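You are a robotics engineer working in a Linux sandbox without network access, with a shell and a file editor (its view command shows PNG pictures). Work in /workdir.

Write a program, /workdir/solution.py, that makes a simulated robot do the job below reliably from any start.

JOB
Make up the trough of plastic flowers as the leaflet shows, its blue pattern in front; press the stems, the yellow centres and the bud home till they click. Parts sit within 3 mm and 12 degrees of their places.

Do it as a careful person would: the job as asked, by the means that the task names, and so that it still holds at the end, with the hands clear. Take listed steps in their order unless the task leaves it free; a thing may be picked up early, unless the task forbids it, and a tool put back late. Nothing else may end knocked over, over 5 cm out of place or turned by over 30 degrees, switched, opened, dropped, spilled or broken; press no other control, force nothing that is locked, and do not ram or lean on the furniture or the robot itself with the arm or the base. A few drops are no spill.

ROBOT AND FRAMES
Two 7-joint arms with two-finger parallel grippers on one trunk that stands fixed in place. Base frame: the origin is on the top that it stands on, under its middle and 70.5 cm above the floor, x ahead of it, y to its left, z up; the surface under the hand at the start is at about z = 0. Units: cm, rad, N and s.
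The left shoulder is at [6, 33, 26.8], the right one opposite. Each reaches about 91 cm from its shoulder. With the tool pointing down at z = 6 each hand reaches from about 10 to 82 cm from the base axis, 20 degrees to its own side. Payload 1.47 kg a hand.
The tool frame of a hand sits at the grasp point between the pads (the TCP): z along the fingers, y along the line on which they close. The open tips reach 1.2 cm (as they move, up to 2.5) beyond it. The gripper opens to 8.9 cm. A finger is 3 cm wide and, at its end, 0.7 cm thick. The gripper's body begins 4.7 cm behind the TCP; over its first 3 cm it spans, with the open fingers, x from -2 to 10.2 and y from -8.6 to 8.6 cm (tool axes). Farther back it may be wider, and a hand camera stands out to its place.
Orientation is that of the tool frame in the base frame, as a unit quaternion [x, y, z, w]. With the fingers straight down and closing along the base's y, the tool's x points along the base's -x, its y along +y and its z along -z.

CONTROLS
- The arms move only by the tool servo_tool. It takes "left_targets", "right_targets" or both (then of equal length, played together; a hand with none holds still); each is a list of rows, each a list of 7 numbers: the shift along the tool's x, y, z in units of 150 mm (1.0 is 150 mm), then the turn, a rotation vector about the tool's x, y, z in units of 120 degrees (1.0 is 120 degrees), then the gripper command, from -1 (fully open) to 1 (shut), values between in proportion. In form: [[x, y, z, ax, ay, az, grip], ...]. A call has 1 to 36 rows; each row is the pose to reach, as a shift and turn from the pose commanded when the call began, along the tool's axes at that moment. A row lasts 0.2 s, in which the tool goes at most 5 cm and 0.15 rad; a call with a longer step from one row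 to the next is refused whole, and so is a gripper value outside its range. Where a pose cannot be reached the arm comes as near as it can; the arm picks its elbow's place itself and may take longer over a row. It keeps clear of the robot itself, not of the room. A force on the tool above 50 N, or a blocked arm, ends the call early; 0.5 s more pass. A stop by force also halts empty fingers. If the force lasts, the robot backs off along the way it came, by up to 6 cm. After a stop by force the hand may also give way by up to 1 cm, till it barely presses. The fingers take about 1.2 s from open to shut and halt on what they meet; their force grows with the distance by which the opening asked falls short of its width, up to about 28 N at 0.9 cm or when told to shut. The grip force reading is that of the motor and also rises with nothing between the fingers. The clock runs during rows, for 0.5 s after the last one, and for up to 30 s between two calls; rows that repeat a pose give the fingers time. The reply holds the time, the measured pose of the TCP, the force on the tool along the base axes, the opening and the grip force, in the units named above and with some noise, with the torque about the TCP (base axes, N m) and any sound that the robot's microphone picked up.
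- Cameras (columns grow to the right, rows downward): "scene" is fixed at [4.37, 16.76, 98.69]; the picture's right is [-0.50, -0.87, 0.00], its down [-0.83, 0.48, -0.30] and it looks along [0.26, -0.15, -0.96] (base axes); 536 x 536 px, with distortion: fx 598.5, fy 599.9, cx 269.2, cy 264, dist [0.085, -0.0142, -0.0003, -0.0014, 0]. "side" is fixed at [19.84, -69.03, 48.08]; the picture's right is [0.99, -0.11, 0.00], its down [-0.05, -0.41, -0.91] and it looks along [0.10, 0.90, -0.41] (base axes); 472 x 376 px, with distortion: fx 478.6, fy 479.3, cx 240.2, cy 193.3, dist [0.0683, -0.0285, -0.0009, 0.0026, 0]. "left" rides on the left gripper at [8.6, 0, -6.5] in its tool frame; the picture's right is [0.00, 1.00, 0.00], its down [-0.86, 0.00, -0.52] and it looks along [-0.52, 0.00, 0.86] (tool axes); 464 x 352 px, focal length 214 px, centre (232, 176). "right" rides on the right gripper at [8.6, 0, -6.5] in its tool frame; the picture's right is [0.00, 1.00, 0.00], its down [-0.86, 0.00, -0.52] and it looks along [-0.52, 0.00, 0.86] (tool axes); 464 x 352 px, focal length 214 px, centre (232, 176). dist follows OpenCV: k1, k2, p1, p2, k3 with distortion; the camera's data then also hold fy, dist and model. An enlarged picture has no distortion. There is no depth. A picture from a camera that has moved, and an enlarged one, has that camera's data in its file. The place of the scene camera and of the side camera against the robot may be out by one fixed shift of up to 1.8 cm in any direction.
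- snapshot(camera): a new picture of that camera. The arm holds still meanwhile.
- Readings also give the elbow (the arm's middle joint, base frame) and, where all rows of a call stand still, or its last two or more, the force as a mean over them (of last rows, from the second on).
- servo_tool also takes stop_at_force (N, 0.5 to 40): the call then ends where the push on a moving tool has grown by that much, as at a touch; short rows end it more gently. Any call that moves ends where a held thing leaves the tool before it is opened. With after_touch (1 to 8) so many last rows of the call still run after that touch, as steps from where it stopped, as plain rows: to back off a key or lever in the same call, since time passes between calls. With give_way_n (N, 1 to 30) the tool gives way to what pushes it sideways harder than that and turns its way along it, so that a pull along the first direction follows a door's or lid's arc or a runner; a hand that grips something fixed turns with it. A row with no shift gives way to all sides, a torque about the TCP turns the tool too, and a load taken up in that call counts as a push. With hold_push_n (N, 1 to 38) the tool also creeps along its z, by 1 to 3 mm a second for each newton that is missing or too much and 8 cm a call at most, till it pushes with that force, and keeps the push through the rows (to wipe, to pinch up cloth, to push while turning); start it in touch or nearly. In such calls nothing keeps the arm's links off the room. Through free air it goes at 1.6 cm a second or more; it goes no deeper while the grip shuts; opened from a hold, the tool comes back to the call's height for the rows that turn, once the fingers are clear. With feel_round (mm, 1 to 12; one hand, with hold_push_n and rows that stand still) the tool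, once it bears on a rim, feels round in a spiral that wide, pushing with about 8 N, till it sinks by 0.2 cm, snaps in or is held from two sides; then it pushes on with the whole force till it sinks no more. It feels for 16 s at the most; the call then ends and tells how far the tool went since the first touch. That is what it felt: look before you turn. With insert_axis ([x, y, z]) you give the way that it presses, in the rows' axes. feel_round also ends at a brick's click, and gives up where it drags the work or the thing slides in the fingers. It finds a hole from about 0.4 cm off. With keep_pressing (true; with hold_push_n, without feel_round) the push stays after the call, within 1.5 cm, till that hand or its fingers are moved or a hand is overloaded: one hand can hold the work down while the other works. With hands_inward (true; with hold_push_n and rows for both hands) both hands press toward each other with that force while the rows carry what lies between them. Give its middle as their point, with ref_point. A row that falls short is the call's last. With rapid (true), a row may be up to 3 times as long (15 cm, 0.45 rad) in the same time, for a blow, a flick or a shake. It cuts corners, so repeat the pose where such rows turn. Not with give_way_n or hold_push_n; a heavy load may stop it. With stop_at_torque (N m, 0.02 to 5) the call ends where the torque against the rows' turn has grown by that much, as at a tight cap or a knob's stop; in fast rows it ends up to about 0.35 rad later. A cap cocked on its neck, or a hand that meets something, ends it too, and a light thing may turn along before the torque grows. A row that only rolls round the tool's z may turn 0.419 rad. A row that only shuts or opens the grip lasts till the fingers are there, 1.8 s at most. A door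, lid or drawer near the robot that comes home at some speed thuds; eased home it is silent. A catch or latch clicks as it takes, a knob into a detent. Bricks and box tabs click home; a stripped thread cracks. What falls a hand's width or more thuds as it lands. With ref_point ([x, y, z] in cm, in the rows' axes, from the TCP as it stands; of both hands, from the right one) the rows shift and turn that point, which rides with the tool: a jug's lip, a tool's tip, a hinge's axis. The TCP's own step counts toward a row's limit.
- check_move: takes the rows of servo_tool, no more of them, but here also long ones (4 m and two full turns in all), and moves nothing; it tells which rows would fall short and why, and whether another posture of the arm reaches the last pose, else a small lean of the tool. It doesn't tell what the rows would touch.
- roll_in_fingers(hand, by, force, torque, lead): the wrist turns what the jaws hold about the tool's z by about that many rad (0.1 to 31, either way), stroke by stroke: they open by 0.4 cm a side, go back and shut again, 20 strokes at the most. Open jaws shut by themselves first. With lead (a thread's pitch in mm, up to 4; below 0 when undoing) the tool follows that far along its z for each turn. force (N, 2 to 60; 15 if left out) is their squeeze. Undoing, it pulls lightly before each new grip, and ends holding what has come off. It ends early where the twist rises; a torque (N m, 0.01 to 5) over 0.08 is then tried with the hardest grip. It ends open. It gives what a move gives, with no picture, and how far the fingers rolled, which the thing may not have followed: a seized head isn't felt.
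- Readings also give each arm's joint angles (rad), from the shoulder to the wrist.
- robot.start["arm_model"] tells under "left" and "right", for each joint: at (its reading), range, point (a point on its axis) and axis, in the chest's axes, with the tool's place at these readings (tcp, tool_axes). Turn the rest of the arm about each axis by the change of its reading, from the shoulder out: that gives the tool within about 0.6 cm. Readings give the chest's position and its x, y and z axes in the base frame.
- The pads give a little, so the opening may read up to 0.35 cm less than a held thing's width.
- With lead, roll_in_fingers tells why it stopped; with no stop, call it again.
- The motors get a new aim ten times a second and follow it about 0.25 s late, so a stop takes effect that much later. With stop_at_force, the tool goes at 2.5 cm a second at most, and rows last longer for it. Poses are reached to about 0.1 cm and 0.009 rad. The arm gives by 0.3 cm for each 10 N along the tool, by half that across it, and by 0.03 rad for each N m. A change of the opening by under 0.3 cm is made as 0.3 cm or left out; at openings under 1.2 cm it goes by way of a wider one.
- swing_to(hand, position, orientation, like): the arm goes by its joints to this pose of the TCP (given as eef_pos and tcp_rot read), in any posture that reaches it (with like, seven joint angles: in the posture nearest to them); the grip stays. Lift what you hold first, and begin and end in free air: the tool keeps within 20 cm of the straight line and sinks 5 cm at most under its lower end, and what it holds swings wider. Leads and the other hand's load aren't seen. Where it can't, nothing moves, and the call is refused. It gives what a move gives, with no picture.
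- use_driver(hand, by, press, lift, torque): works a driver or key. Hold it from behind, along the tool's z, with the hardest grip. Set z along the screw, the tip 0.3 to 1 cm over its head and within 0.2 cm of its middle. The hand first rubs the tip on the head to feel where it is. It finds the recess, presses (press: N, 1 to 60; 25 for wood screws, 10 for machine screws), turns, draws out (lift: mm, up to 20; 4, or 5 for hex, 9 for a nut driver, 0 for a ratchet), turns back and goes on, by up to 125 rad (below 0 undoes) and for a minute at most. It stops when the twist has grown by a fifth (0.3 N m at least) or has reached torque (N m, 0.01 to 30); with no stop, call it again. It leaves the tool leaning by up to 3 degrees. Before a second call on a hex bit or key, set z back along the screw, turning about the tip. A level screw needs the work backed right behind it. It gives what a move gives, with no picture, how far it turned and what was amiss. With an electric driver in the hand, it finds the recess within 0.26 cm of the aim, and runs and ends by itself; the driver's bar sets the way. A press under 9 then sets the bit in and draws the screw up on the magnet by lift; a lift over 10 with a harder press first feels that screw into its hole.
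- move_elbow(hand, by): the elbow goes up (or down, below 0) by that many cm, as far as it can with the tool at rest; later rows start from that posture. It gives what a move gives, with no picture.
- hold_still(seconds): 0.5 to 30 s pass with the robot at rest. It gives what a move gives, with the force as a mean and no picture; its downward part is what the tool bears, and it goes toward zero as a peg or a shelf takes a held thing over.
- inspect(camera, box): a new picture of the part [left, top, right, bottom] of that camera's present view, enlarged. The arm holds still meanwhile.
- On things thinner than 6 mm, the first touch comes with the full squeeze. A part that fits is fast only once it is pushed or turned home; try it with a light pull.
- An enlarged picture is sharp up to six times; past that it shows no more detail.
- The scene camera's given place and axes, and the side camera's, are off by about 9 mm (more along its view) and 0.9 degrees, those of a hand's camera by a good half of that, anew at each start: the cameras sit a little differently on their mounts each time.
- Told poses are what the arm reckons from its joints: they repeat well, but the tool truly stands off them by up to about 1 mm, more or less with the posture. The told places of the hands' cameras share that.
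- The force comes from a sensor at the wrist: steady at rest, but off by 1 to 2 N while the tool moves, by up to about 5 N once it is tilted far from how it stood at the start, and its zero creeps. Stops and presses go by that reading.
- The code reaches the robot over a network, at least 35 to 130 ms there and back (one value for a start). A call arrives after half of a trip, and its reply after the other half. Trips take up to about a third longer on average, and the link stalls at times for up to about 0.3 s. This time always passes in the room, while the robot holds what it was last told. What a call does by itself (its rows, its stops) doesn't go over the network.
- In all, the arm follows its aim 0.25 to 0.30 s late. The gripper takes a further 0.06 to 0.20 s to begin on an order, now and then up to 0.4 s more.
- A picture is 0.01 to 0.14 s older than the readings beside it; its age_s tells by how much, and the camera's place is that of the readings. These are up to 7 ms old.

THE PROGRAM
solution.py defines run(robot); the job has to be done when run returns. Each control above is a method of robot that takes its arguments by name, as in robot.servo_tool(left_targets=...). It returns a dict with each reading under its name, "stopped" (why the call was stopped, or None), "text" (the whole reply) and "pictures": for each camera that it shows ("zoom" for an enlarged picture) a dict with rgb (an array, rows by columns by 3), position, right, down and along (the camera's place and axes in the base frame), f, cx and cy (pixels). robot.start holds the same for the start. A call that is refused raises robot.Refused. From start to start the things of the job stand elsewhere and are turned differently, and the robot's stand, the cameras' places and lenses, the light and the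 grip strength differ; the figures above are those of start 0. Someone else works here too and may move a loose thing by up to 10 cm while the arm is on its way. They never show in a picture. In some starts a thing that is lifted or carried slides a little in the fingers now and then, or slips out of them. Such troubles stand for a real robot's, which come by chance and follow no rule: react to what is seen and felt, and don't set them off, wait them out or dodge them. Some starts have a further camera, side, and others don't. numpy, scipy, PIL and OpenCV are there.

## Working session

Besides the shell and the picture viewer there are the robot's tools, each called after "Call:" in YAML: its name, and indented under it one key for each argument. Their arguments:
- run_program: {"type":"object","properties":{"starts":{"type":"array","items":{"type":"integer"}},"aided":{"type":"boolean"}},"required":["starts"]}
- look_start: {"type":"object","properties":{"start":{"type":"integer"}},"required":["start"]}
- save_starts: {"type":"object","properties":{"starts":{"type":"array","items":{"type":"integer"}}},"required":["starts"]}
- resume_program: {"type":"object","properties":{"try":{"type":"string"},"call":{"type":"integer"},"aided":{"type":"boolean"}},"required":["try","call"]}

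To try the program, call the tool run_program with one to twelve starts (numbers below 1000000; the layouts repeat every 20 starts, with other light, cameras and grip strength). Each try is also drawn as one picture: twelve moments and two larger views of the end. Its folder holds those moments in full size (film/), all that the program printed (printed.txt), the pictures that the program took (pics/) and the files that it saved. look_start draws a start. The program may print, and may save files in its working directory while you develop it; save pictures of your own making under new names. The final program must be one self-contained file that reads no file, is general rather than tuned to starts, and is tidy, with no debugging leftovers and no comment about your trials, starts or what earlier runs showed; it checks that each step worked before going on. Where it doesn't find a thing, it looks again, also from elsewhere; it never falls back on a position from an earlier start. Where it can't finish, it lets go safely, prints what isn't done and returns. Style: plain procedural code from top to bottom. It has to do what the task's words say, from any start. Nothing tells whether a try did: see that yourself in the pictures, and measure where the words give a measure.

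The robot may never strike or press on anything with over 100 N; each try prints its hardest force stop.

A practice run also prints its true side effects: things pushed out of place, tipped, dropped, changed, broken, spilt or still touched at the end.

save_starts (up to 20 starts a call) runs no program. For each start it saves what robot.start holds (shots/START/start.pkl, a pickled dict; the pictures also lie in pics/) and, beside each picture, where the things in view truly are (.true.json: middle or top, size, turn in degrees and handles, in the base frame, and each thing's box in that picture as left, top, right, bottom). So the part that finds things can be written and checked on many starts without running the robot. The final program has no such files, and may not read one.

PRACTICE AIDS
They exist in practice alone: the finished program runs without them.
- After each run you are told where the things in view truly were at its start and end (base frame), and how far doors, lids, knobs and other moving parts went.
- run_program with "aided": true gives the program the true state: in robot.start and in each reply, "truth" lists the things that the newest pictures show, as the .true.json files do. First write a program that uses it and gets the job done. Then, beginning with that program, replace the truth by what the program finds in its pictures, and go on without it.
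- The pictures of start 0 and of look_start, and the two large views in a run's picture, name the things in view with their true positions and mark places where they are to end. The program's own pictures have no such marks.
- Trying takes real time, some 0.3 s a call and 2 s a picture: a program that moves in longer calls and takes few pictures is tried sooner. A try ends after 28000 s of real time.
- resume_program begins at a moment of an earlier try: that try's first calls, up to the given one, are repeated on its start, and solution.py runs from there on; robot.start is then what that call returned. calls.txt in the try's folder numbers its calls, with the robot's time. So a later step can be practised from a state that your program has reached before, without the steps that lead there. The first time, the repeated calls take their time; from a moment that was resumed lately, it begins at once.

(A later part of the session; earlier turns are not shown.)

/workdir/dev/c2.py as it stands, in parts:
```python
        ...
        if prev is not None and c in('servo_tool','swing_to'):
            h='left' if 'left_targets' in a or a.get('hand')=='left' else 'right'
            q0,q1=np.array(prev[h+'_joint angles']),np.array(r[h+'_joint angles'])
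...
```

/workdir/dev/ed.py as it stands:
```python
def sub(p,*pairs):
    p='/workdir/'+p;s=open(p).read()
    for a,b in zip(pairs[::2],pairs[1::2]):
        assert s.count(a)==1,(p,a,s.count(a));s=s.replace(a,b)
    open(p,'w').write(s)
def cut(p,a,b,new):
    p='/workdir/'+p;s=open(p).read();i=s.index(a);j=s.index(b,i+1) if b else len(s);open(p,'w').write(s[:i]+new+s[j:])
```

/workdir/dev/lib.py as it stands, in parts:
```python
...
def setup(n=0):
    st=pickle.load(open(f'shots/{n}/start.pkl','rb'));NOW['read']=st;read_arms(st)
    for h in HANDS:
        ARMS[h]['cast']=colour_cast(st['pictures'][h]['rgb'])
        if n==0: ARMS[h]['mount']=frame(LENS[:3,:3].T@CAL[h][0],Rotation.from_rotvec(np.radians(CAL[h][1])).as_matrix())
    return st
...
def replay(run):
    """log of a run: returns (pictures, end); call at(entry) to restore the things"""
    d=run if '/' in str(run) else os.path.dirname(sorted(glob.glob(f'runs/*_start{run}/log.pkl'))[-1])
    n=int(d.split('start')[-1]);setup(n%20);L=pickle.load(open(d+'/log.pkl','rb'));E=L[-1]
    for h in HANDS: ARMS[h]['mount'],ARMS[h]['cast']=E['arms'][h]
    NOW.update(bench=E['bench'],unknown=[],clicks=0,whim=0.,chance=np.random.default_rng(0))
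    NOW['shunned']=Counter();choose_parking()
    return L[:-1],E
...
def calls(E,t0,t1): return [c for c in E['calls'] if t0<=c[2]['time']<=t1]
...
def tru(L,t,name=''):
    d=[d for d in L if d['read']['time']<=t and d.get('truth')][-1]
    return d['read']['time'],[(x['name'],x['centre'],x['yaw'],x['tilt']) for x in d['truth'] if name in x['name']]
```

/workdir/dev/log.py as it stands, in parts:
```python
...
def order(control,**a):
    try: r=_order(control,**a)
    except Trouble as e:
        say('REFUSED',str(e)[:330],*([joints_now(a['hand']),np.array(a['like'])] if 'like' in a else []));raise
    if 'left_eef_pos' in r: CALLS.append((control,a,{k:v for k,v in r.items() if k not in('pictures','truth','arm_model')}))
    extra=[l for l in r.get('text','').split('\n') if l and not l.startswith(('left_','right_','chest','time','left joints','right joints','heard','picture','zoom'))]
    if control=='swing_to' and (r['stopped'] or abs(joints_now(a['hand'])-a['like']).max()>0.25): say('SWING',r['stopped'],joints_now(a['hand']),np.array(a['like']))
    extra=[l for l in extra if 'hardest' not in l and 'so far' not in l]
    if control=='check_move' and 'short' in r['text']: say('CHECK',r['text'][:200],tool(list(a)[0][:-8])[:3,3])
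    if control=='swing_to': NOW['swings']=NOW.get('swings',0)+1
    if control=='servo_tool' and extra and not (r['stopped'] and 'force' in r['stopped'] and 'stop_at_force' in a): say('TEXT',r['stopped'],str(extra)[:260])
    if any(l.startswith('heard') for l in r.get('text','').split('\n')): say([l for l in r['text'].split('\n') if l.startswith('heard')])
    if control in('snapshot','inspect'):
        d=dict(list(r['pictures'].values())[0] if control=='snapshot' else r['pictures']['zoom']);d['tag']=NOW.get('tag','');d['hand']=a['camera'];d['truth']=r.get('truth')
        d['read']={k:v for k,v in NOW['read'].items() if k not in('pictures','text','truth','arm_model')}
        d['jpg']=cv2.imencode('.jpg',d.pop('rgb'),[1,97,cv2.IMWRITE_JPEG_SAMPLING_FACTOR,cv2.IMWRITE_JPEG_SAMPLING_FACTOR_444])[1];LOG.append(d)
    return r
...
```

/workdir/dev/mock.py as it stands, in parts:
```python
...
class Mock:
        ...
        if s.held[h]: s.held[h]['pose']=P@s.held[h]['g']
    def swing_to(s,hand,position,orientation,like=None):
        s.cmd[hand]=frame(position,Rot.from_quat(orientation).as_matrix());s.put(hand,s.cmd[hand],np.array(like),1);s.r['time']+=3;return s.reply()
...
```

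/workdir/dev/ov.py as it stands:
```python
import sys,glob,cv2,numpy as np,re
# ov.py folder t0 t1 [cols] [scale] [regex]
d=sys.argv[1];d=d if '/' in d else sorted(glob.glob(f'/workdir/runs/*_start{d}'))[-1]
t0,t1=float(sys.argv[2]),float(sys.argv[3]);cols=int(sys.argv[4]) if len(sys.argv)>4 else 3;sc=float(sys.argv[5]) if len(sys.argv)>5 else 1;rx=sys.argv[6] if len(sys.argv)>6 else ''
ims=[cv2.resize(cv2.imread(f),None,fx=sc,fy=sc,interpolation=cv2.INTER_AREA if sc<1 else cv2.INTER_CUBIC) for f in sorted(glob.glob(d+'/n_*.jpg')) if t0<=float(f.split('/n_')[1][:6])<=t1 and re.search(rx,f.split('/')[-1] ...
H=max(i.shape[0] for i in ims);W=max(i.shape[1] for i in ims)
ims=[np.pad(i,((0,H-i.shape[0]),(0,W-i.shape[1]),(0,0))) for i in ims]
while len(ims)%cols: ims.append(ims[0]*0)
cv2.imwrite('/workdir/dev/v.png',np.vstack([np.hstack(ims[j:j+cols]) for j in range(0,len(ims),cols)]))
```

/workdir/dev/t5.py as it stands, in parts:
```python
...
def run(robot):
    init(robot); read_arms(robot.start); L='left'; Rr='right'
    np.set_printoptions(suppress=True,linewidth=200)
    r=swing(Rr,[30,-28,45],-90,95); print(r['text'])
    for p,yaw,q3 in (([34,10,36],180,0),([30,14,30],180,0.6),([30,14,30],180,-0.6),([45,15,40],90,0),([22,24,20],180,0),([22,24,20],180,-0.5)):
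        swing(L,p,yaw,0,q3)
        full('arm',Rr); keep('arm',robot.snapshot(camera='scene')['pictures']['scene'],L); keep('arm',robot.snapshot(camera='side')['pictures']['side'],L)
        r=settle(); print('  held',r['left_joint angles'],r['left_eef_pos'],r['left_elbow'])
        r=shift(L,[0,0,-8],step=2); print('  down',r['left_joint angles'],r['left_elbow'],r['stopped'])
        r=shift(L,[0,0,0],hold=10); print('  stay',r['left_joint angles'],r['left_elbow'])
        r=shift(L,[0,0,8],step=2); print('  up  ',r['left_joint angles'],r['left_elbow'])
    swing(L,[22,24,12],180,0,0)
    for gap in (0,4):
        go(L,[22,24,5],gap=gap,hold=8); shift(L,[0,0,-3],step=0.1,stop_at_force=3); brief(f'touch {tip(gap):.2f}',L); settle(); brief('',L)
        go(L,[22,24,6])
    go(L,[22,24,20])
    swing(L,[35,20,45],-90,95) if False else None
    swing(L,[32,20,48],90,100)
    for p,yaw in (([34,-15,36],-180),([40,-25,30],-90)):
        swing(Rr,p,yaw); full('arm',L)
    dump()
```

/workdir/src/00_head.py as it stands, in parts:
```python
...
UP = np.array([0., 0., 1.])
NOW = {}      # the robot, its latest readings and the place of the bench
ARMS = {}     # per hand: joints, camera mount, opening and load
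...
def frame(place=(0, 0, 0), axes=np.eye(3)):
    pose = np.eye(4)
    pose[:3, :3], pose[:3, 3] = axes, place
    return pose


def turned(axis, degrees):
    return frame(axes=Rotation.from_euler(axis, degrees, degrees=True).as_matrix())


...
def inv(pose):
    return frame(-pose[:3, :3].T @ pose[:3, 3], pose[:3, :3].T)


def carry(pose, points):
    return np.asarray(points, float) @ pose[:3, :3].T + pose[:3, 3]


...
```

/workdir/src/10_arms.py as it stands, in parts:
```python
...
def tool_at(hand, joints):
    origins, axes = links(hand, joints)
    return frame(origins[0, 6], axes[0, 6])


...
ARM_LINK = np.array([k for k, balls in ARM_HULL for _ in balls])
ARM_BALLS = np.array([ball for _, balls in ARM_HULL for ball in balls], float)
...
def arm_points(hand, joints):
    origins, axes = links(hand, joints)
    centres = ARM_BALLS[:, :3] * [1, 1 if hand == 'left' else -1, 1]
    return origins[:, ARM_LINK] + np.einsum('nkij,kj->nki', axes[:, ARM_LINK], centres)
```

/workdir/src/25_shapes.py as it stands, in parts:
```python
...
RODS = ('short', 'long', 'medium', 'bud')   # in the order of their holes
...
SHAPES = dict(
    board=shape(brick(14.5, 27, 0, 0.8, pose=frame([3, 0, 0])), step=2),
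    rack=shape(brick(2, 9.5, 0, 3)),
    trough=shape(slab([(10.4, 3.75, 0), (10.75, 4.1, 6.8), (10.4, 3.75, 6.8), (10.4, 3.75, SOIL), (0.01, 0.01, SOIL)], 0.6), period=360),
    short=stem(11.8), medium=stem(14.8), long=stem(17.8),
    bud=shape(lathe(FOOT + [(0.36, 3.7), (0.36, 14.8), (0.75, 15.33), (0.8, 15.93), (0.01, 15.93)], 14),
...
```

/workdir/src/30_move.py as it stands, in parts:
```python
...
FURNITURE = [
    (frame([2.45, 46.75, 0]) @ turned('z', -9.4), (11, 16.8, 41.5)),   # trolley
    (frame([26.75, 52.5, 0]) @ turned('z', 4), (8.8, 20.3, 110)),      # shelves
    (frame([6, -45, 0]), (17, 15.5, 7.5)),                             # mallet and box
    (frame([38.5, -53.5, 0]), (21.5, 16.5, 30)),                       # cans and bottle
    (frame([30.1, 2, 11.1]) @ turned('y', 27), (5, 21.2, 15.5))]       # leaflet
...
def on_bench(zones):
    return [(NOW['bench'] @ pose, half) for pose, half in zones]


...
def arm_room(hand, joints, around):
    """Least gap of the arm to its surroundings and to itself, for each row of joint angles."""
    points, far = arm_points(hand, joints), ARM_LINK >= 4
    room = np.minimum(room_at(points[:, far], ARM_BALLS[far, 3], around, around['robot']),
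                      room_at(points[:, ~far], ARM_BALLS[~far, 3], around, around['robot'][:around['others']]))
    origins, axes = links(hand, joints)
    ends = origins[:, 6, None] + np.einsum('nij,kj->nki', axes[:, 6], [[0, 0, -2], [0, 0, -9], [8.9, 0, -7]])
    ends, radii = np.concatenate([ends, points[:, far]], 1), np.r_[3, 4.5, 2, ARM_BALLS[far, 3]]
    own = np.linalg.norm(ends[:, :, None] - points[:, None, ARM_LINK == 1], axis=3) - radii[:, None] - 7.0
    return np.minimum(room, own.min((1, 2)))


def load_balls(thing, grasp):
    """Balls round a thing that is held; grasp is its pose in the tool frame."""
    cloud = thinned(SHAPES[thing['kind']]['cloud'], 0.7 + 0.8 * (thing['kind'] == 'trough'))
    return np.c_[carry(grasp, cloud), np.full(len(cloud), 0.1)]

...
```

View /workdir/dev/v.png

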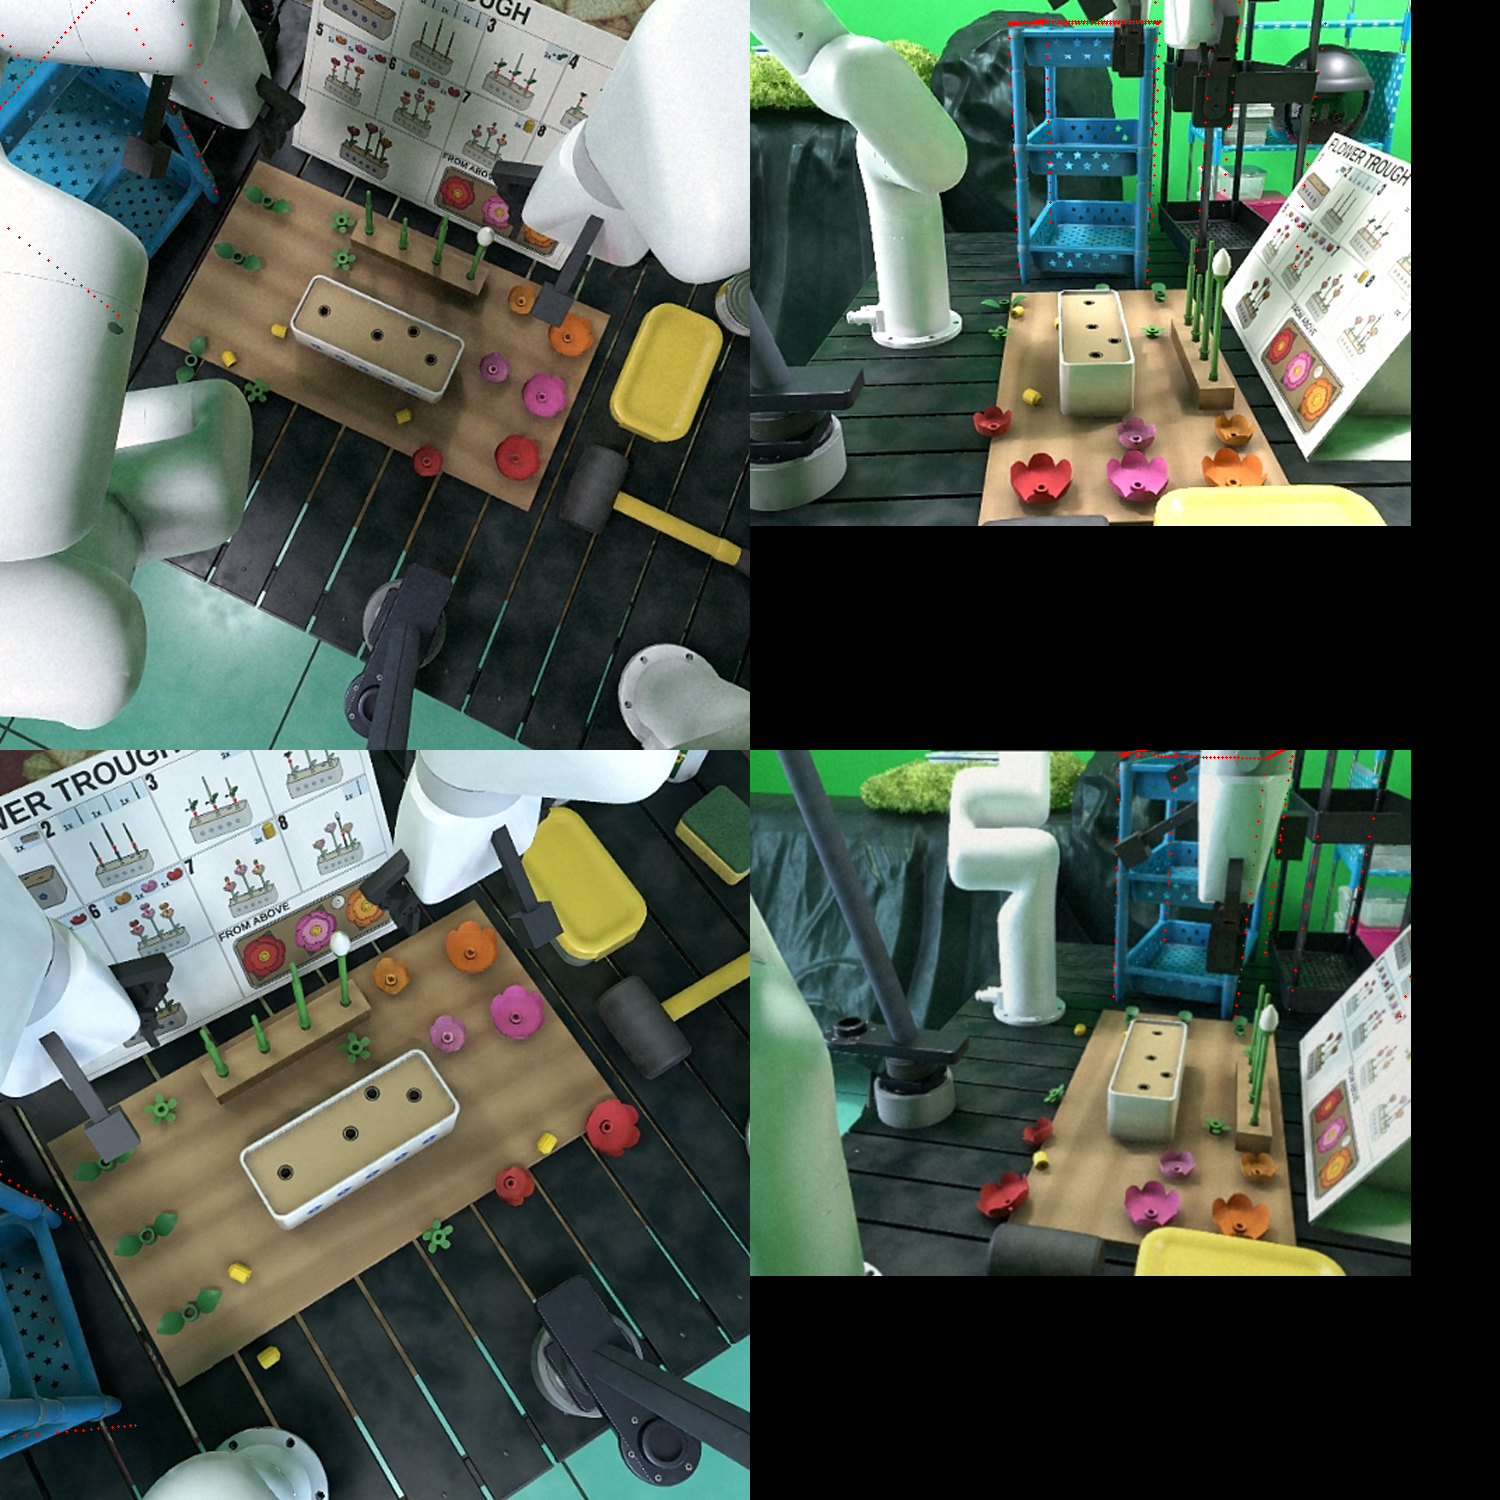

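```bash
cd /workdir && export OMP_NUM_THREADS=1 && cat > dev/r14.py <<'E'
from lib import *
L,E=replay('runs/030_start69')
print(E['bench'][:3,3],NOW['read']['pictures']['scene']['position'])
T=inv(on_bench(FURNITURE)[0][0])
prev=None
for c,a,r in calls(E,3130,3160):
    q=np.array(r['left_joint angles']);P=arm_points('left',q)[0]
    print(r['time'],c,len(a.get('left_targets',[])),q.round(2),'elbow',r['left_elbow'],'tool',r['left_eef_pos'],[l for l in r['text'].split('\n') if 'leant' in l])
    if 'leant' in r['text']:
        for qq in np.linspace(prev,q,5):
            Q=carry(T,arm_points('left',qq)[0]);g=np.linalg.norm(np.maximum(abs(Q)-FURNITURE[0][1],0),axis=1)-ARM_BALLS[:,3]
            print('   ',qq.round(2),[(int(k),round(g[ARM_LINK==k].min(),1),Q[ARM_LINK==k][g[ARM_LINK==k].argmin()].round(0).tolist()) for k in (1,2,3)])
    prev=q
print(ARMS['left']['signs'])
E
python dev/r14.py | sed 's/np.float64//g'
```

```text
[30.53   7.992  0.005] [ 8.65 19.14 98.24]
3131.3 servo_tool 0 [-1.73 -0.2  -0.05  1.3  -0.01  2.    0.02] elbow [5.8, 32.21, 56.62] tool [-1.89, 67.09, 54.63] []
3134.3 servo_tool 0 [-1.73 -0.2  -0.05  1.3  -0.01  2.    0.02] elbow [5.8, 32.21, 56.62] tool [-1.89, 67.09, 54.63] []
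3141.1 servo_tool 28 [-1.31 -0.18  0.12  1.41 -0.06  2.52 -0.92] elbow [6.5, 32.7, 56.6] tool [13.25, 53.4, 50.88] []
3145.2 servo_tool 18 [-1.1  -0.17  0.28  1.45 -0.09  2.85 -1.53] elbow [7.3, 32.41, 56.5] tool [15.81, 43.77, 53.9] ['the left upper arm leant on something, up to 15 N']
    [-1.31 -0.18  0.12  1.41 -0.06  2.52 -0.92] [(1, (5.2), [-15.0, -27.0, 27.0]), (2, (12.3), [-21.0, -29.0, 49.0]), (3, (18.4), [-28.0, -25.0, 57.0])]
    [-1.26 -0.18  0.16  1.42 -0.07  2.61 -1.08] [(1, (5.6), [-15.0, -27.0, 27.0]), (2, (12.5), [-21.0, -30.0, 49.0]), (3, (18.0), [-28.0, -24.0, 57.0])]
    [-1.21 -0.18  0.2   1.43 -0.07  2.69 -1.23] [(1, (6.0), [-15.0, -27.0, 27.0]), (2, (12.7), [-21.0, -30.0, 49.0]), (3, (17.6), [-28.0, -24.0, 57.0])]
    [-1.15 -0.17  0.24  1.44 -0.08  2.77 -1.38] [(1, (6.4), [-15.0, -28.0, 27.0]), (2, (12.9), [-21.0, -30.0, 49.0]), (3, (17.2), [-27.0, -23.0, 57.0])]
    [-1.1  -0.17  0.28  1.45 -0.09  2.85 -1.53] [(1, (6.8), [-15.0, -28.0, 27.0]), (2, (13.1), [-21.0, -30.0, 49.0]), (3, (16.8), [-27.0, -23.0, 57.0])]
3151.1 servo_tool 26 [-0.38 -0.66  0.74  2.24  0.63  1.7  -2.52] elbow [-6.59, 24.2, 52.3] tool [27.22, 9.29, 29.39] ['the left upper arm leant on something, up to 23 N']
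    [-1.1  -0.17  0.28  1.45 -0.09  2.85 -1.53] [(1, (6.8), [-15.0, -28.0, 27.0]), (2, (13.1), [-21.0, -30.0, 49.0]), (3, (16.8), [-27.0, -23.0, 57.0])]
    [-0.92 -0.29  0.39  1.65  0.09  2.56 -1.78] [(1, (8.3), [-16.0, -30.0, 27.0]), (2, (15.6), [-26.0, -31.0, 46.0]), (3, (17.8), [-27.0, -26.0, 57.0])]
    [-0.74 -0.42  0.51  1.84  0.27  2.27 -2.03] [(1, (9.1), [-20.0, -28.0, 27.0]), (2, (17.9), [-28.0, -32.0, 45.0]), (3, (19.6), [-28.0, -28.0, 57.0])]
    [-0.56 -0.54  0.63  2.04  0.45  1.98 -2.27] [(1, (9.6), [-23.0, -26.0, 27.0]), (2, (20.1), [-31.0, -33.0, 44.0]), (3, (21.1), [-13.0, -35.0, 61.0])]
    [-0.38 -0.66  0.74  2.24  0.63  1.7  -2.52] [(1, (9.6), [-23.0, -26.0, 27.0]), (2, (22.0), [-34.0, -32.0, 43.0]), (3, (22.9), [-17.0, -40.0, 57.0])]
3151.9 servo_tool 1 [-0.39 -0.65  0.74  2.24  0.61  1.69 -2.52] elbow [-6.19, 24.1, 52.5] tool [27.8, 10.03, 29.17] []
3153.0 servo_tool 1 [-0.4  -0.66  0.76  2.24  0.61  1.69 -2.53] elbow [-6.41, 23.79, 52.31] tool [27.66, 9.97, 29.1] []
3154.0 hold_still 0 [-0.4  -0.66  0.76  2.24  0.61  1.69 -2.54] elbow [-6.41, 23.8, 52.21] tool [27.67, 9.98, 29.1] []
3155.7 servo_tool 5 [-0.44 -0.74  0.48  2.38  0.42  1.74 -2.82] elbow [-7.69, 23.9, 51.58] tool [27.71, 23.04, 29.02] []
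3156.7 hold_still 0 [-0.44 -0.74  0.48  2.38  0.42  1.74 -2.82] elbow [-7.69, 23.9, 51.58] tool [27.73, 23.0, 29.02] []
3158.7 servo_tool 6 [-0.55 -0.1   0.66  1.92  0.22  1.58 -2.63] elbow [8.7, 30.8, 56.39] tool [43.82, 22.93, 29.2] []
3159.7 hold_still 0 [-0.55 -0.1   0.66  1.92  0.22  1.58 -2.63] elbow [8.6, 30.79, 56.41] tool [43.77, 22.95, 29.19] []
[-1.  1. -1.  1. -1.  1. -1.]
```

```bash
cd /workdir && export OMP_NUM_THREADS=1 && cat > dev/r14.py <<'E'
from lib import *
L,E=replay('runs/030_start69')
for c,a,r in calls(E,3140,3146):
    q=np.array(r['left_joint angles']);P=arm_points('left',q)[0];f=carry(tool_at('left',q),np.linspace([0,0,2],[0,0,18.2],9))
    g=cdist(f,P)-ARM_BALLS[:,3]-0.5;print(r['time'],g.min().round(1),ARM_LINK[g.min(0).argmin()])
E
python dev/r14.py; sed -n '36,200p' runs/030_start64/notes.txt | grep -v "grasp-\|thread\|SEAT\|pin-\|push\|touch\|heard\|holes-" | cut -c1-190 | head -90
```

```text
3141.1 8.1 1
3145.2 -3.2 1
597 TROUBLE there is no free way for the left arm
635 examine-centre s1.00 [16.8  35.81  1.63] d [ 0.07 -0.04  0.04] r [ 9. 14. -2.] T91
650 examine-centre s1.00 [16.81 35.82  1.63] d [0.01 0.01 0.  ] r [0. 0. 1.] T92
654 TEXT stopped in row 4 (left hand): the arm was blocked (forearm on something outside); the commanded pose is now the measured one ['the left forearm leant on something, up to 43 N', 'sto
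654 TROUBLE the fingers met something on their way to the centre
655 TEXT None ['the left forearm leant on something, up to 8 N']
750 trough [25.39 22.98  0.8 ] -90.00000000000001 21.788469314575195 [25.49 22.96  0.76]
750 found [] []
780 TEXT None ['the left forearm leant on something, up to 6 N']
793 examine-centre s1.00 [16.82 35.81  1.64] d [ 0.   -0.01  0.01] r [ 0.  1. -1.] T93
797 TEXT None ['the left forearm leant on something, up to 21 N']
799 TEXT stopped in row 5 (left hand): the arm was blocked (forearm on something outside); the commanded pose is now the measured one ['the left forearm leant on something, up to 57 N', 'sto
799 TROUBLE the fingers met something on their way to the centre
896 trough [25.39 22.98  0.8 ] -90.00000000000001 25.344188690185547 [25.49 22.96  0.76]
896 found [] []
913 examine-medium s0.99 [39.   30.5   8.17] d [ 0.06 -0.   -0.03] r [-0. -0.  4.] T0
922 GRIP medium green left c3 lean 0 yaw 214 w0.82 gap 0.84 F28.2 [-0.1 -0.6 -0.3] off [-0.   -0.    0.04] seat
1006 examine-centre s1.00 [16.78 35.85  1.61] d [-0.04  0.04 -0.02] r [-1. -2.  1.] T90
1048 examine-centre s1.00 [16.8  35.81  1.63] d [ 0.02 -0.04  0.01] r [ 1.  1. -0.] T92
1055 GRIP centre yellow left c58 lean 1 yaw 146 w1.61 gap 1.61 F28.1 [-0.5 -0.6 -0.2] off [ 0.02 -0.04 -0.02] stage
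1088 down [20.66  1.24  1.6 ] lean 0 yaw 226 [-0.8 -0.6  0. ]
1096 examine-centre s1.00 [21.17  2.23  1.63] d [-0.2   0.28  0.04] r [-12.  -9.   0.] T92
1109 examine-centre s1.00 [21.16  2.2   1.66] d [-0.01 -0.03  0.03] r [ 4. -4.  1.] T87
1124 examine-centre s1.00 [21.09  2.17  1.61] d [-0.07 -0.03 -0.05] r [-2.  2. -0.] T90
1135 GRIP centre yellow left c38 lean 15 yaw 226 w1.61 gap 1.56 F28.0 [-0.5 -0.3 -0.3] off [ 0.02 -0.    0.01] stage
1147 down [20.44  1.94  1.57] lean 14 yaw 181 [-0.3 -0.3 -0.3]
1155 examine-centre s1.00 [21.46  1.95  1.62] d [ 0.03 -0.01  0.04] r [ 1. -0.  0.] T89
1186 examine-centre s1.00 [25.33 36.26  1.65] d [ 0.07 -0.1  -0.01] r [ 0. -0. -0.] T88
1195 GRIP centre yellow left c48 lean -2 yaw 69 w1.61 gap 1.61 F28.1 [-0.4 -0.4  0. ] off [-0.06 -0.03 -0.02] stage
1227 down [32.92 37.09  1.54] lean 0 yaw 241 [-0.5 -0.6  0.1]
1237 examine-centre s1.00 [33.4  37.94  1.65] d [-0.02 -0.02  0.11] r [ 2. -1.  1.] T88
1261 examine-centre s0.99 [33.39 37.88  1.42] d [-0.01 -0.06 -0.24] r [ 2. -1. -0.] T85
1269 GRIP centre yellow left c32 lean 5 yaw 61 w1.61 gap 1.56 F28.0 [-0.4 -0.4 -0.2] off [ 0.06 -0.02  0.01] stage
1279 down [32.9  37.17  1.49] lean 0 yaw 60 [-0.2 -0.1 -0.2]
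1288 examine-centre s1.00 [33.32 37.97  1.69] d [-0.08 -0.05  0.2 ] r [ 4. -3.  0.] T85
1301 examine-centre s1.00 [33.33 37.93  1.69] d [ 0.01 -0.05  0.  ] r [ 0. -0.  1.] T85
1309 GRIP centre yellow left c31 lean -10 yaw 60 w1.61 gap 1.61 F28.0 [-0.6 -0.3 -0.3] off [ 0.02  0.01 -0.03] stage
1340 down [17.78  7.75  0.81] lean 45 yaw 150 [-0.8 -0.4  0. ]
1349 examine-centre s1.00 [17.98  7.68  1.76] d [ 0.2  -0.07 -0.04] r [ -0.  -0. -89.] T0
1409 examine-centre s1.00 [15.49 14.82  1.63] d [ 0.18  0.01 -0.11] r [12. -9.  1.] T92
1420 GRIP centre yellow right c37 lean 2 yaw 235 w1.61 gap 1.56 F27.5 [ 0.4 -0.5  0.7] off [-0.01 -0.03 -0.06] stage
1437 down [32.9   4.91  2.79] lean 0 yaw 119 [ 0.8 -0.5  0.5]
1446 examine-centre s0.79 [33.16  4.73  1.67] d [-0.23  0.68 -1.12] r [-3. -2.  0.] T86
1458 examine-centre s0.84 [33.12  4.78  1.62] d [-0.04  0.06 -0.05] r [4. 2. 1.] T91
1470 examine-centre s0.84 [33.15  4.75  1.62] d [ 0.03 -0.03 -0.  ] r [-0. -0. -0.] T91
1477 GRIP centre yellow right c33 lean 1 yaw 120 w1.61 gap 0.0 F22.6 [ 1.  -0.6  3.7] off [0.02 0.09 0.1 ] stage
1479 TROUBLE the yellow centre is not in the fingers
1545 trough [25.39 22.98  0.8 ] -90.00000000000001 20.175621032714844 [25.51 23.    0.7 ]
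1545 gone large pink 0.03836317135549872
1545 gone small pink 0.25675675675675674
1545 found [('large', 'pink', array([28.89,  3.07,  1.94]), 0), ('small', 'pink', array([34.46,  9.15,  1.74]), 0), ('centre', 'yellow', array([33.6 ,  6.3 ,  1.66]), 87)] []
1577 examine-long s0.99 [39.07 20.52  9.67] d [ 0.09  0.07 -0.01] r [ 0. -1.  2.] T0
1586 GRIP long green left c2 lean 0 yaw 62 w0.82 gap 0.84 F27.6 [-0.7 -0.1 -0.1] off [ 0.04  0.01 -0.05] seat
1650 examine-leaf s1.04 [37.5  45.56  1.65] d [ 0.05 -0.03 -0.02] r [-0.  0.  0.] T0
1657 GRIP leaf green left c11 lean -30 yaw 270 w1.58 gap 1.27 F8.6 [-0.8 -0.4 -0.1] off [-0.02 -0.07 -0.  ] seat
1701 examine-leaf s1.00 [25.44 30.5   9.3 ] d [-0.04 -0.03 -0.12] r [-1. -0.  0.] T1
1722 examine-leaf s1.02 [28.5  45.52  1.64] d [-0.01  0.01 -0.04] r [-0.  0.  0.] T0
1731 GRIP leaf green left c12 lean 0 yaw 270 w2.05 gap 1.73 F6.9 [-0.6 -0.5  0. ] off [ 0.04 -0.01 -0.05] seat
1776 examine-leaf s0.96 [25.47 15.4   9.3 ] d [-0.02 -0.07 -0.11] r [-1.  0. -1.] T1
1804 examine-leaf s0.97 [19.52 45.52  1.64] d [ 0.04 -0.02 -0.03] r [ 1. -0. -1.] T1
1811 GRIP leaf green left c37 lean 16 yaw 90 w2.29 gap 1.92 F5.1 [-1.  -0.8  0.6] off [0.02 0.05 0.08] seat
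1859 examine-leaf s0.96 [25.55 22.97  9.27] d [ 0.05 -0.01 -0.13] r [-0. -0.  4.] T0
1915 examine-calyx s1.02 [39.49 38.04  1.36] d [ 0.07  0.04 -0.03] r [-0.  0.  0.] T0
1922 GRIP calyx green left c6 lean -15 yaw 289 w3.35 gap 2.88 F15.7 [-0.7 -0.5  0.1] off [0.05 0.03 0.02] seat
1959 examine-calyx s0.99 [25.42 30.48 13.2 ] d [-0.06 -0.01  0.03] r [-1. -3. -3.] T3
2000 examine-calyx s1.02 [33.21 43.93  1.37] d [ 0.05  0.01 -0.01] r [-0.  0.  1.] T0
2006 GRIP calyx green left c7 lean 0 yaw 250 w3.35 gap 2.93 F17.8 [-0.5 -0.8  0.3] off [-0.02 -0.01 -0.03] seat
2047 examine-calyx s0.96 [25.46 15.52 16.2 ] d [-0.05  0.01  0.  ] r [-1. -2.  1.] T2
2047 TROUBLE no green calyx is in sight and within reach
2047 TROUBLE no green calyx is in sight and within reach
2151 trough [25.39 22.98  0.8 ] -90.00000000000001 15.14186954498291 [25.55 22.94  0.73]
2151 found [] []
2151 TROUBLE no green calyx is in sight and within reach
2268 trough [25.64 22.98  0.8 ] -90.00000000000001 13.342679977416992 [25.55 22.94  0.73]
2268 found [] []
2268 TROUBLE no green calyx is in sight and within reach
2384 trough [25.39 22.98  0.8 ] -90.00000000000001 16.671621322631836 [25.55 22.94  0.73]
2384 found [] []
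2384 TROUBLE no green calyx is in sight and within reach
2509 trough [25.39 22.98  0.8 ] -90.00000000000001 16.68622398376465 [25.55 22.94  0.73]
2509 found [] []
2509 TROUBLE no green calyx is in sight and within reach
2635 trough [25.39 22.98  0.8 ] -90.00000000000001 17.452714920043945 [25.55 22.94  0.73]
2635 found [] []
2635 TROUBLE no green calyx is in sight and within reach
2677 examine-large s0.95 [14.91  0.57  1.89] d [ 0.1  -0.02 -0.06] r [-1. -0. -1.] T1
2685 GRIP large red left c5 lean 30 yaw 217 w6.00 gap 5.64 F6.8 [-0.8 -0.6  1.5] off [ 0.08 -0.03  0.02] seat
2705 TROUBLE the top of the stem was not found
2734 examine-large s0.94 [25.44 30.56 14.81] d [-0.04  0.03 -0.07] r [ 1. -0. -0.] T1
2760 examine-large s0.87 [37.58  0.18  1.89] d [ 0.09  0.02 -0.05] r [ 1. -1.  0.] T1
```

```bash
cd /workdir && export OMP_NUM_THREADS=1 && python dev/ov.py 64 1409 1471 4 0.8 && cat > dev/r14.py <<'E'
from lib import *
L,E=replay('runs/030_start64')
for t in (100,1000,1300,1420,1446,1480,1545): print(tru(L,t,'pink'))
E
python dev/r14.py; cat dev/why.py dev/dryplan.py
```

```text
(82.5, [('large pink petal cup', [28.5, 0.2, 2.0], -90.0, 0), ('small pink petal cup', [33.9, 8.5, 1.8], -76.0, 0)])
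(940.4, [('large pink petal cup', [28.5, 0.2, 2.0], -90.0, 0), ('small pink petal cup', [33.9, 8.5, 1.8], -76.0, 0)])
(1297.6, [('large pink petal cup', [29.5, 3.0, 2.0], -90.0, 0), ('small pink petal cup', [33.9, 8.5, 1.8], -76.0, 0)])
(1408.1, [('large pink petal cup', [29.5, 3.0, 2.0], -90.0, 0), ('small pink petal cup', [33.9, 8.5, 1.8], -76.0, 0)])
(1444.8, [('large pink petal cup', [28.9, 2.9, 2.0], -90.0, 0), ('small pink petal cup', [33.9, 8.5, 1.8], -76.0, 0)])
(1468.4, [('large pink petal cup', [28.9, 2.9, 2.0], -90.0, 0), ('small pink petal cup', [33.9, 8.5, 1.8], -76.0, 0)])
(1542.5, [('large pink petal cup', [28.9, 3.1, 2.0], -84.0, 0), ('small pink petal cup', [34.5, 9.2, 1.8], -61.0, 0)])
exec(open('/workdir/dev/lib.py').read())
src=open('dev/mock.py').read();src=src[src.index("st=pickle.load"):src.index("def tris")].replace('ground(','ground0(')
lean=lambda P:round(np.degrees(np.arctan2(P[2,0],-P[2,2])));yaw=lambda P:round(np.degrees(np.arctan2(P[0,1],-P[1,1])))%360
def world(n,upto=0):
    global W,B,TR
    N=n;setup(N);G=dict(globals(),N=n,rng=np.random.default_rng(N));exec(src,G);W,B,TR=G['W'],G['B'],G['TR'];THINGS[:]=W
    NOW.update(unknown=[],whim=0,shunned=Counter(),chance=np.random.default_rng(0));NOW['read']=dict(NOW['read'])
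    if N==15: TR['pose']=B@frame([0,0,.8])@turned('z',-90)
    choose_parking()
    for hand in HANDS: NOW['read'][hand+'_joint angles']=ARMS[hand]['park']
    for kind,colour,hole in LEAFLET[:upto]:
        t=[t for t in THINGS if (t['kind'],t['colour'])==(kind,colour) and 'hole' not in t][0];t.update(pose=seat(kind,hole)[0],hole=hole)
def near(x,y): return min(W,key=lambda t:np.linalg.norm(middle_of(t)[:2]-B[:2,3]-[x,y]))
def why(t,pose=None,drop=None,mx=14):
    A={h:surroundings(h,all_but(t),parked=True) for h in HANDS};res={}
    for h in holds(t['kind']):
        for c,P in stances(h,t['pose'] if pose is None else pose,A['left'],drop):
            k=(lean(P),yaw(P))
            if k not in res or res[k][0]>c+h['cost']: res[k]=(c+h['cost'],h,P)
    out={}
    for k in sorted(res):
        c,h,P=res[k];s=''
        for hd in HANDS:
            n=len(postures(hd,P));b=best_postures(hd,[shifted(P,6*UP),P],A[hd])[1]
            s+=f'{hd[0]}{b[0]:.0f}' if len(b) else hd[0].upper() if n else ''
        out.setdefault(k[0],[]).append(f"{k[1]}:{c:.0f}{s}{'' if approach(h,P,A['left']) is not None else '!'}")
    for k,v in out.items(): print('  lean',k,' '.join(v[:8]))
"""plan all 19 moves on the mock's true world: dryplan.py starts..."""
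exec(open('/workdir/dev/why.py').read())
note=lambda *a:0
def pick_up(p,goal):
    global txt,last
    last=p;h=p['hold'];P=p['put'][0]@h['grasp'];p['thing']['handy']=False
    if p['cost']>22+15*(not p['direct']) or not p['direct'] or os.environ.get('ALL'): txt+=f" {p['thing']['kind'][:3]}:{p['hand'][0]}{p['cost']:.0f}/{lean(p['way'][0])}{'s'*(len(p['way'])>2)}>{lean(p['put'][0])}"+('' if p['direct'] else f'T{tilt(P):.0f}')
    return p
def put_down(hand):
    t=last['thing'];P=last['put'][0]@last['hold']['grasp'];t['pose']=resting(t['kind'],frame(P[:3,3])@turned('z',heading(P))) if tilt(P)<(40 if t['kind']=='centre' else 95) else P
examine=lambda *a:0
for n in map(int,sys.argv[1:]):
    world(n);txt='';t0=time.time()
    for j,(kind,colour,hole) in enumerate(LEAFLET):
        k=len(txt)
        for t in loose_parts():
            if t['kind'] not in RODS+(kind,): bring_out(t)
        try: fetch(kind,colour,hole);t=last['thing']
        except Trouble:
            t=[t for t in loose_parts() if (t['kind'],t['colour'])==(kind,colour)][0];txt+=f" NONE-{kind}{(middle_of(t)-B[:3,3]).round(0)}T{tilt(t['pose']):.0f}"
        if len(txt)>k: txt+=f'@{j}'
        t.update(pose=seat(kind,hole)[0],hole=hole)
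    print(n,f'{time.time()-t0:.0f}s',txt,flush=True)
```

View /workdir/dev/v.png

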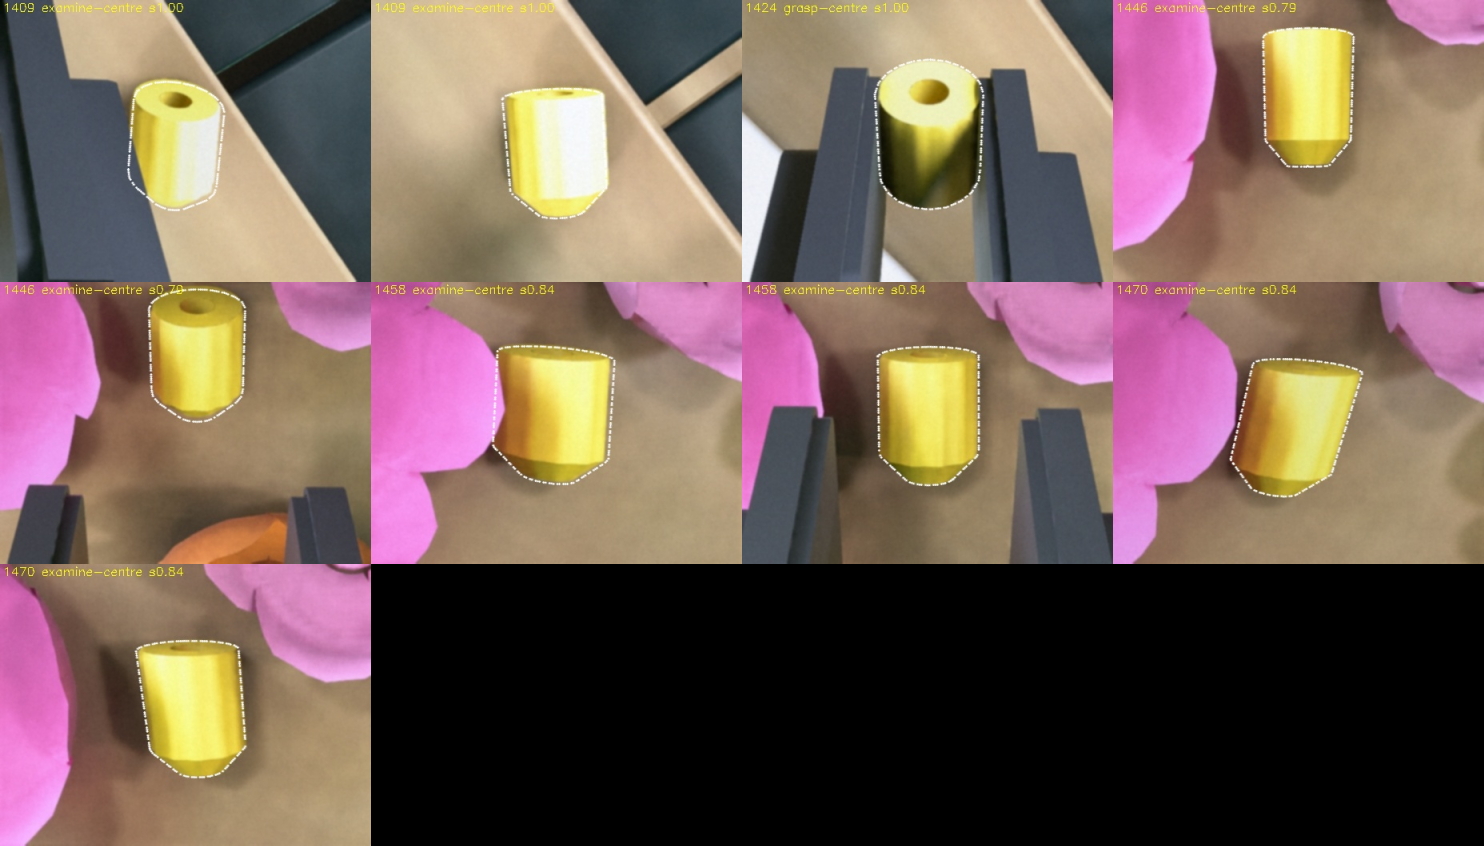

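```bash
cd /workdir && export OMP_NUM_THREADS=1 OPENBLAS_NUM_THREADS=1 && python - <<'E'
exec(open('dev/ed.py').read())
sub('src/30_move.py',"""    (frame([2.45, 46.75, 0]) @ turned('z', -9.4), (11, 16.8, 41.5)),   # trolley
""","""    (frame([2.45, 46.75, 0]) @ turned('z', -9.4), (11, 16.8, 41.5)),   # trolley
    (frame([2.45, 46.75, 41]) @ turned('z', -9.4), (12.5, 18.8, 3.5)), # room over its top, which the forearm passes
""","""    own = np.linalg.norm(ends[:, :, None] - points[:, None, ARM_LINK == 1], axis=3) - radii[:, None] - 7.0
    return np.minimum(room, own.min((1, 2)))
""","""    own = np.linalg.norm(ends[:, :, None] - points[:, None, ARM_LINK == 1], axis=3) - radii[:, None] - 7.0
    load = ARMS[hand]['load']
    if load is not None and load['kind'] in RODS:
        rod = carry(load['grasp'], np.linspace(-3, SHAPES[load['kind']]['height'], 6)[:, None] * UP)
        rod = origins[:, 6, None] + np.einsum('nij,kj->nki', axes[:, 6], rod)
        room = np.minimum(room, (np.linalg.norm(rod[:, :, None] - points[:, None], axis=3) - ARM_BALLS[:, 3] - 2).min((1, 2)))
    return np.minimum(room, own.min((1, 2)))
""")
E
(python dev/dryplan.py 0 1 2 3 4 5 6 7 8 9 > /tmp/dp0.txt 2>&1 &  python dev/dryplan.py 10 11 12 13 14 15 16 17 18 19 > /tmp/dp1.txt 2>&1; wait); cat /tmp/dp0.txt /tmp/dp1.txt
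```

```text
Still running in the background as job /tmp/bash_jobs.1000/e741ddca4f2b (pid 10471).
```

```bash
cd /workdir && F='grasp-\|SEAT\|pin-\|push\|touch\|holes-'; echo == 65; grep -n "centre\|TROUBLE\|found\|missing\|gone\|down\|thud" runs/030_start65/notes.txt | grep -v "$F" | cut -c1-170 | head -60; echo == 66; awk '$1>1380 && $1<1700' runs/030_start66/notes.txt | cut -c1-170
```

```text
== 65
1:102 missing []
2:174 examine-centre s0.99 [18.   23.86  1.65] d [ 0.06 -0.07  0.01] r [-1.  0. -0.] T88
3:182 GRIP centre yellow right c41 lean -13 yaw 232 w1.61 gap 1.56 F28.0 [ 0.   1.  -0.1] off [-0.01  0.05  0.03] stage
5:214 down [16.46 -7.9   1.61] lean -15 yaw 1 [ 0.6 -0.6  0.5]
6:223 examine-centre s0.98 [17.35 -7.88  1.62] d [-0.1   0.02  0.02] r [-0. -1. -1.] T89
7:234 examine-centre s1.00 [17.33 -7.88  1.63] d [-0.02  0.01  0.  ] r [-0. -0. -0.] T89
8:242 GRIP centre yellow right c30 lean -14 yaw 359 w1.61 gap 1.6 F28.2 [ 0.2 -0.6  0.8] off [0.01 0.08 0.02] stage
10:260 down [17.82 -8.12  0.81] lean 45 yaw 151 [1.5 1.  1.4]
11:270 examine-centre s1.00 [18.04 -8.26  1.78] d [ 0.22 -0.14 -0.02] r [  -0.    0. -136.] T0
12:292 examine-centre s0.98 [22.68 21.87  1.65] d [ 0.05 -0.05 -0.05] r [ 2.  2. -1.] T88
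13:300 GRIP centre yellow right c45 lean -2 yaw 132 w1.61 gap 1.56 F28.2 [ 0.1 -1.5  0.5] off [-0.05  0.02  0.03] stage
15:318 down [34.05 25.85  1.65] lean 0 yaw 45 [-0.2  0.4 -0.1]
16:328 examine-centre s1.00 [33.62 24.83  1.63] d [ 0.27 -0.32 -0.03] r [12.  9.  1.] T91
17:364 examine-centre s1.00 [33.58 24.84  1.63] d [-0.04  0.01  0.  ] r [-2.  2.  0.] T89
18:372 GRIP centre yellow right c29 lean 1 yaw 225 w1.61 gap 1.56 F27.8 [-0.1 -0.2 -0.3] off [ 0.01  0.06 -0.04] stage
20:395 down [ 20.91 -10.87   0.81] lean 60 yaw 180 [ 1.7 -1.8  1.8]
21:403 examine-centre s0.90 [ 21.27 -10.92   1.78] d [ 0.36 -0.04 -0.02] r [  -1.    0. -172.] T1
93:1227 TROUBLE the fingers met something on their way to the calyx
97:1294 down [38.4  24.05  0.81] lean 0 yaw 324 [-0.7 -1.4 -0.5]
154:1797 examine-centre s1.02 [ 21.33 -10.93   1.77] d [ 0.06 -0.02 -0.01] r [ -0.  -0. -16.] T1
155:1805 GRIP centre yellow left c5 lean 0 yaw 351 w1.61 gap 1.6 F28.0 [ 0.1 -0.4 -0.4] off [ 0.01 -0.02 -0.  ] seat
160:1844 examine-centre s0.99 [25.49 15.47 16.2 ] d [ 0.   -0.02  0.21] r [ 0.  0. -4.] T1
165:1911 examine-centre s1.04 [18.06 -8.33  1.78] d [ 0.03 -0.06 -0.  ] r [-0.  0. 97.] T0
166:1919 GRIP centre yellow right c6 lean -1 yaw 125 w1.61 gap 1.6 F27.9 [-1.3 -1.4  1. ] off [-0.02  0.07 -0.04] seat
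171:1956 examine-centre s1.00 [25.48  0.46 19.24] d [-0.01 -0.06  0.23] r [-0.  1. -1.] T1
176:1970 TROUBLE no yellow centre is in sight and within reach
177:1970 TROUBLE no yellow centre is in sight and within reach
179:2036 found [] []
180:2036 TROUBLE no yellow centre is in sight and within reach
182:2129 found [] []
183:2129 TROUBLE no yellow centre is in sight and within reach
185:2221 found [] []
186:2221 TROUBLE no yellow centre is in sight and within reach
188:2310 found [] []
189:2310 TROUBLE no yellow centre is in sight and within reach
191:2417 found [] []
192:2417 TROUBLE no yellow centre is in sight and within reach
== 66
1390 pin-medium s1.00 [30.43 10.49 19.34] d [-0.05 -0.02  0.03] r [-0. -0.  0.] 
1391 grasp-large s0.91 [0.02 0.01 3.2 ] d [-0.   -0.01 -0.02] r [ 0. -0. -0.] gap 5.53
1399 thread (0, 0) left 0.10 entry 2.49 lean 0 yaw 30 off [-0.01  0.02] [-0.9 -2.  -1.9]
1409 examine-large s0.92 [30.38 10.45 17.9 ] d [-0.05 -0.04 -0.09] r [ 0. -2.  3.] T2
1409 SEAT large 2 [ 0.04 -0.01 -0.09] T2 spin 3 False
1425 examine-large s0.91 [33.47 -4.86  1.89] d [-0.04 -0.02 -0.04] r [-0. -0.  0.] T1
1431 GRIP large pink left c1 lean 0 yaw 271 w5.72 gap 5.53 F11.9 [-0.2 -0.1 -0.9] off [0.05 0.06 0.  ] seat
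1434 grasp-large s0.90 [0.06 0.02 3.07] d [-0.    0.02  0.03] r [ 0. -0. -1.] gap 5.53
1449 pin-long s0.95 [30.51 18.   22.34] d [ 0.03 -0.03  0.11] r [ 0. -0. -0.] 
1450 grasp-large s0.92 [0.05 0.01 3.05] d [-0.   -0.01 -0.02] r [ 0. -0.  1.] gap 5.53
1459 thread (0, 0) left -0.05 entry 2.49 lean 0 yaw 210 off [ 0.05 -0.02] [-0.7 -0.5  0.9]
1469 examine-large s0.94 [30.48 18.01 20.92] d [-0.03  0.01 -0.07] r [ 1. -1.  1.] T2
1469 SEAT large 1 [-0.04 -0.   -0.07] T2 spin 1 False
1531 examine-small s0.95 [21.2  19.72  1.69] d [-0.15  0.08 -0.01] r [ 0.  1. -2.] T1
1538 GRIP small red right c9 lean 1 yaw 172 w3.98 gap 3.92 F15.1 [-1.   1.6  1.5] off [0.   0.03 0.05] seat
1541 grasp-small s0.88 [-0.01  0.    3.67] d [-0.    0.06  0.08] r [-0. -0.  2.] gap 3.92
1569 pin-short s0.74 [30.35 25.57 16.27] d [-0.07  0.09 -0.02] r [ 0.  0. -0.] 
1570 grasp-small s0.94 [-0.01 -0.    3.65] d [ 0.   -0.01 -0.02] r [ 0.  0. -0.] gap 3.92
1577 thread (0, 0) left -0.07 entry 1.09 lean 0 yaw 73 off [-0.01 -0.01] [-0.8  1.3  1.3]
1588 examine-small s0.95 [30.37 25.48 15.3 ] d [ 0.02 -0.1  -0.01] r [ 1. -0.  1.] T1
1588 SEAT small 0 [ 0.08  0.03 -0.01] T1 spin 1 False
1612 examine-small s0.84 [44.43  2.85  1.7 ] d [-0.04  0.07 -0.02] r [ 0. -0. -1.] T0
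1620 GRIP small orange right c5 lean 15 yaw 40 w4.00 gap 3.92 F15.9 [-1.1  1.8  1.3] off [ 0.05 -0.04 -0.01] seat
1623 grasp-small s0.88 [-0.97  0.02  3.28] d [-0.01 -0.03  0.03] r [-0. -0.  1.] gap 3.92
1637 pin-medium s0.90 [30.4  10.52 19.22] d [-0.03  0.03 -0.12] r [-0. -0.  0.] 
1638 grasp-small s0.91 [-0.96  0.01  3.25] d [ 0.01 -0.01 -0.03] r [-0. -0. -0.] gap 3.92
1645 thread (0, 0) left -0.03 entry 0.89 lean 15 yaw 36 off [0.01 0.06] [-0.7  1.5  1.5]
1656 examine-small s0.34 [30.44 10.5  18.04] d [ 0.05 -0.02 -0.21] r [ 2. -1. -6.] T2
1656 TROUBLE the orange small is not in its place
1667 ['heard: thud, thud']
```

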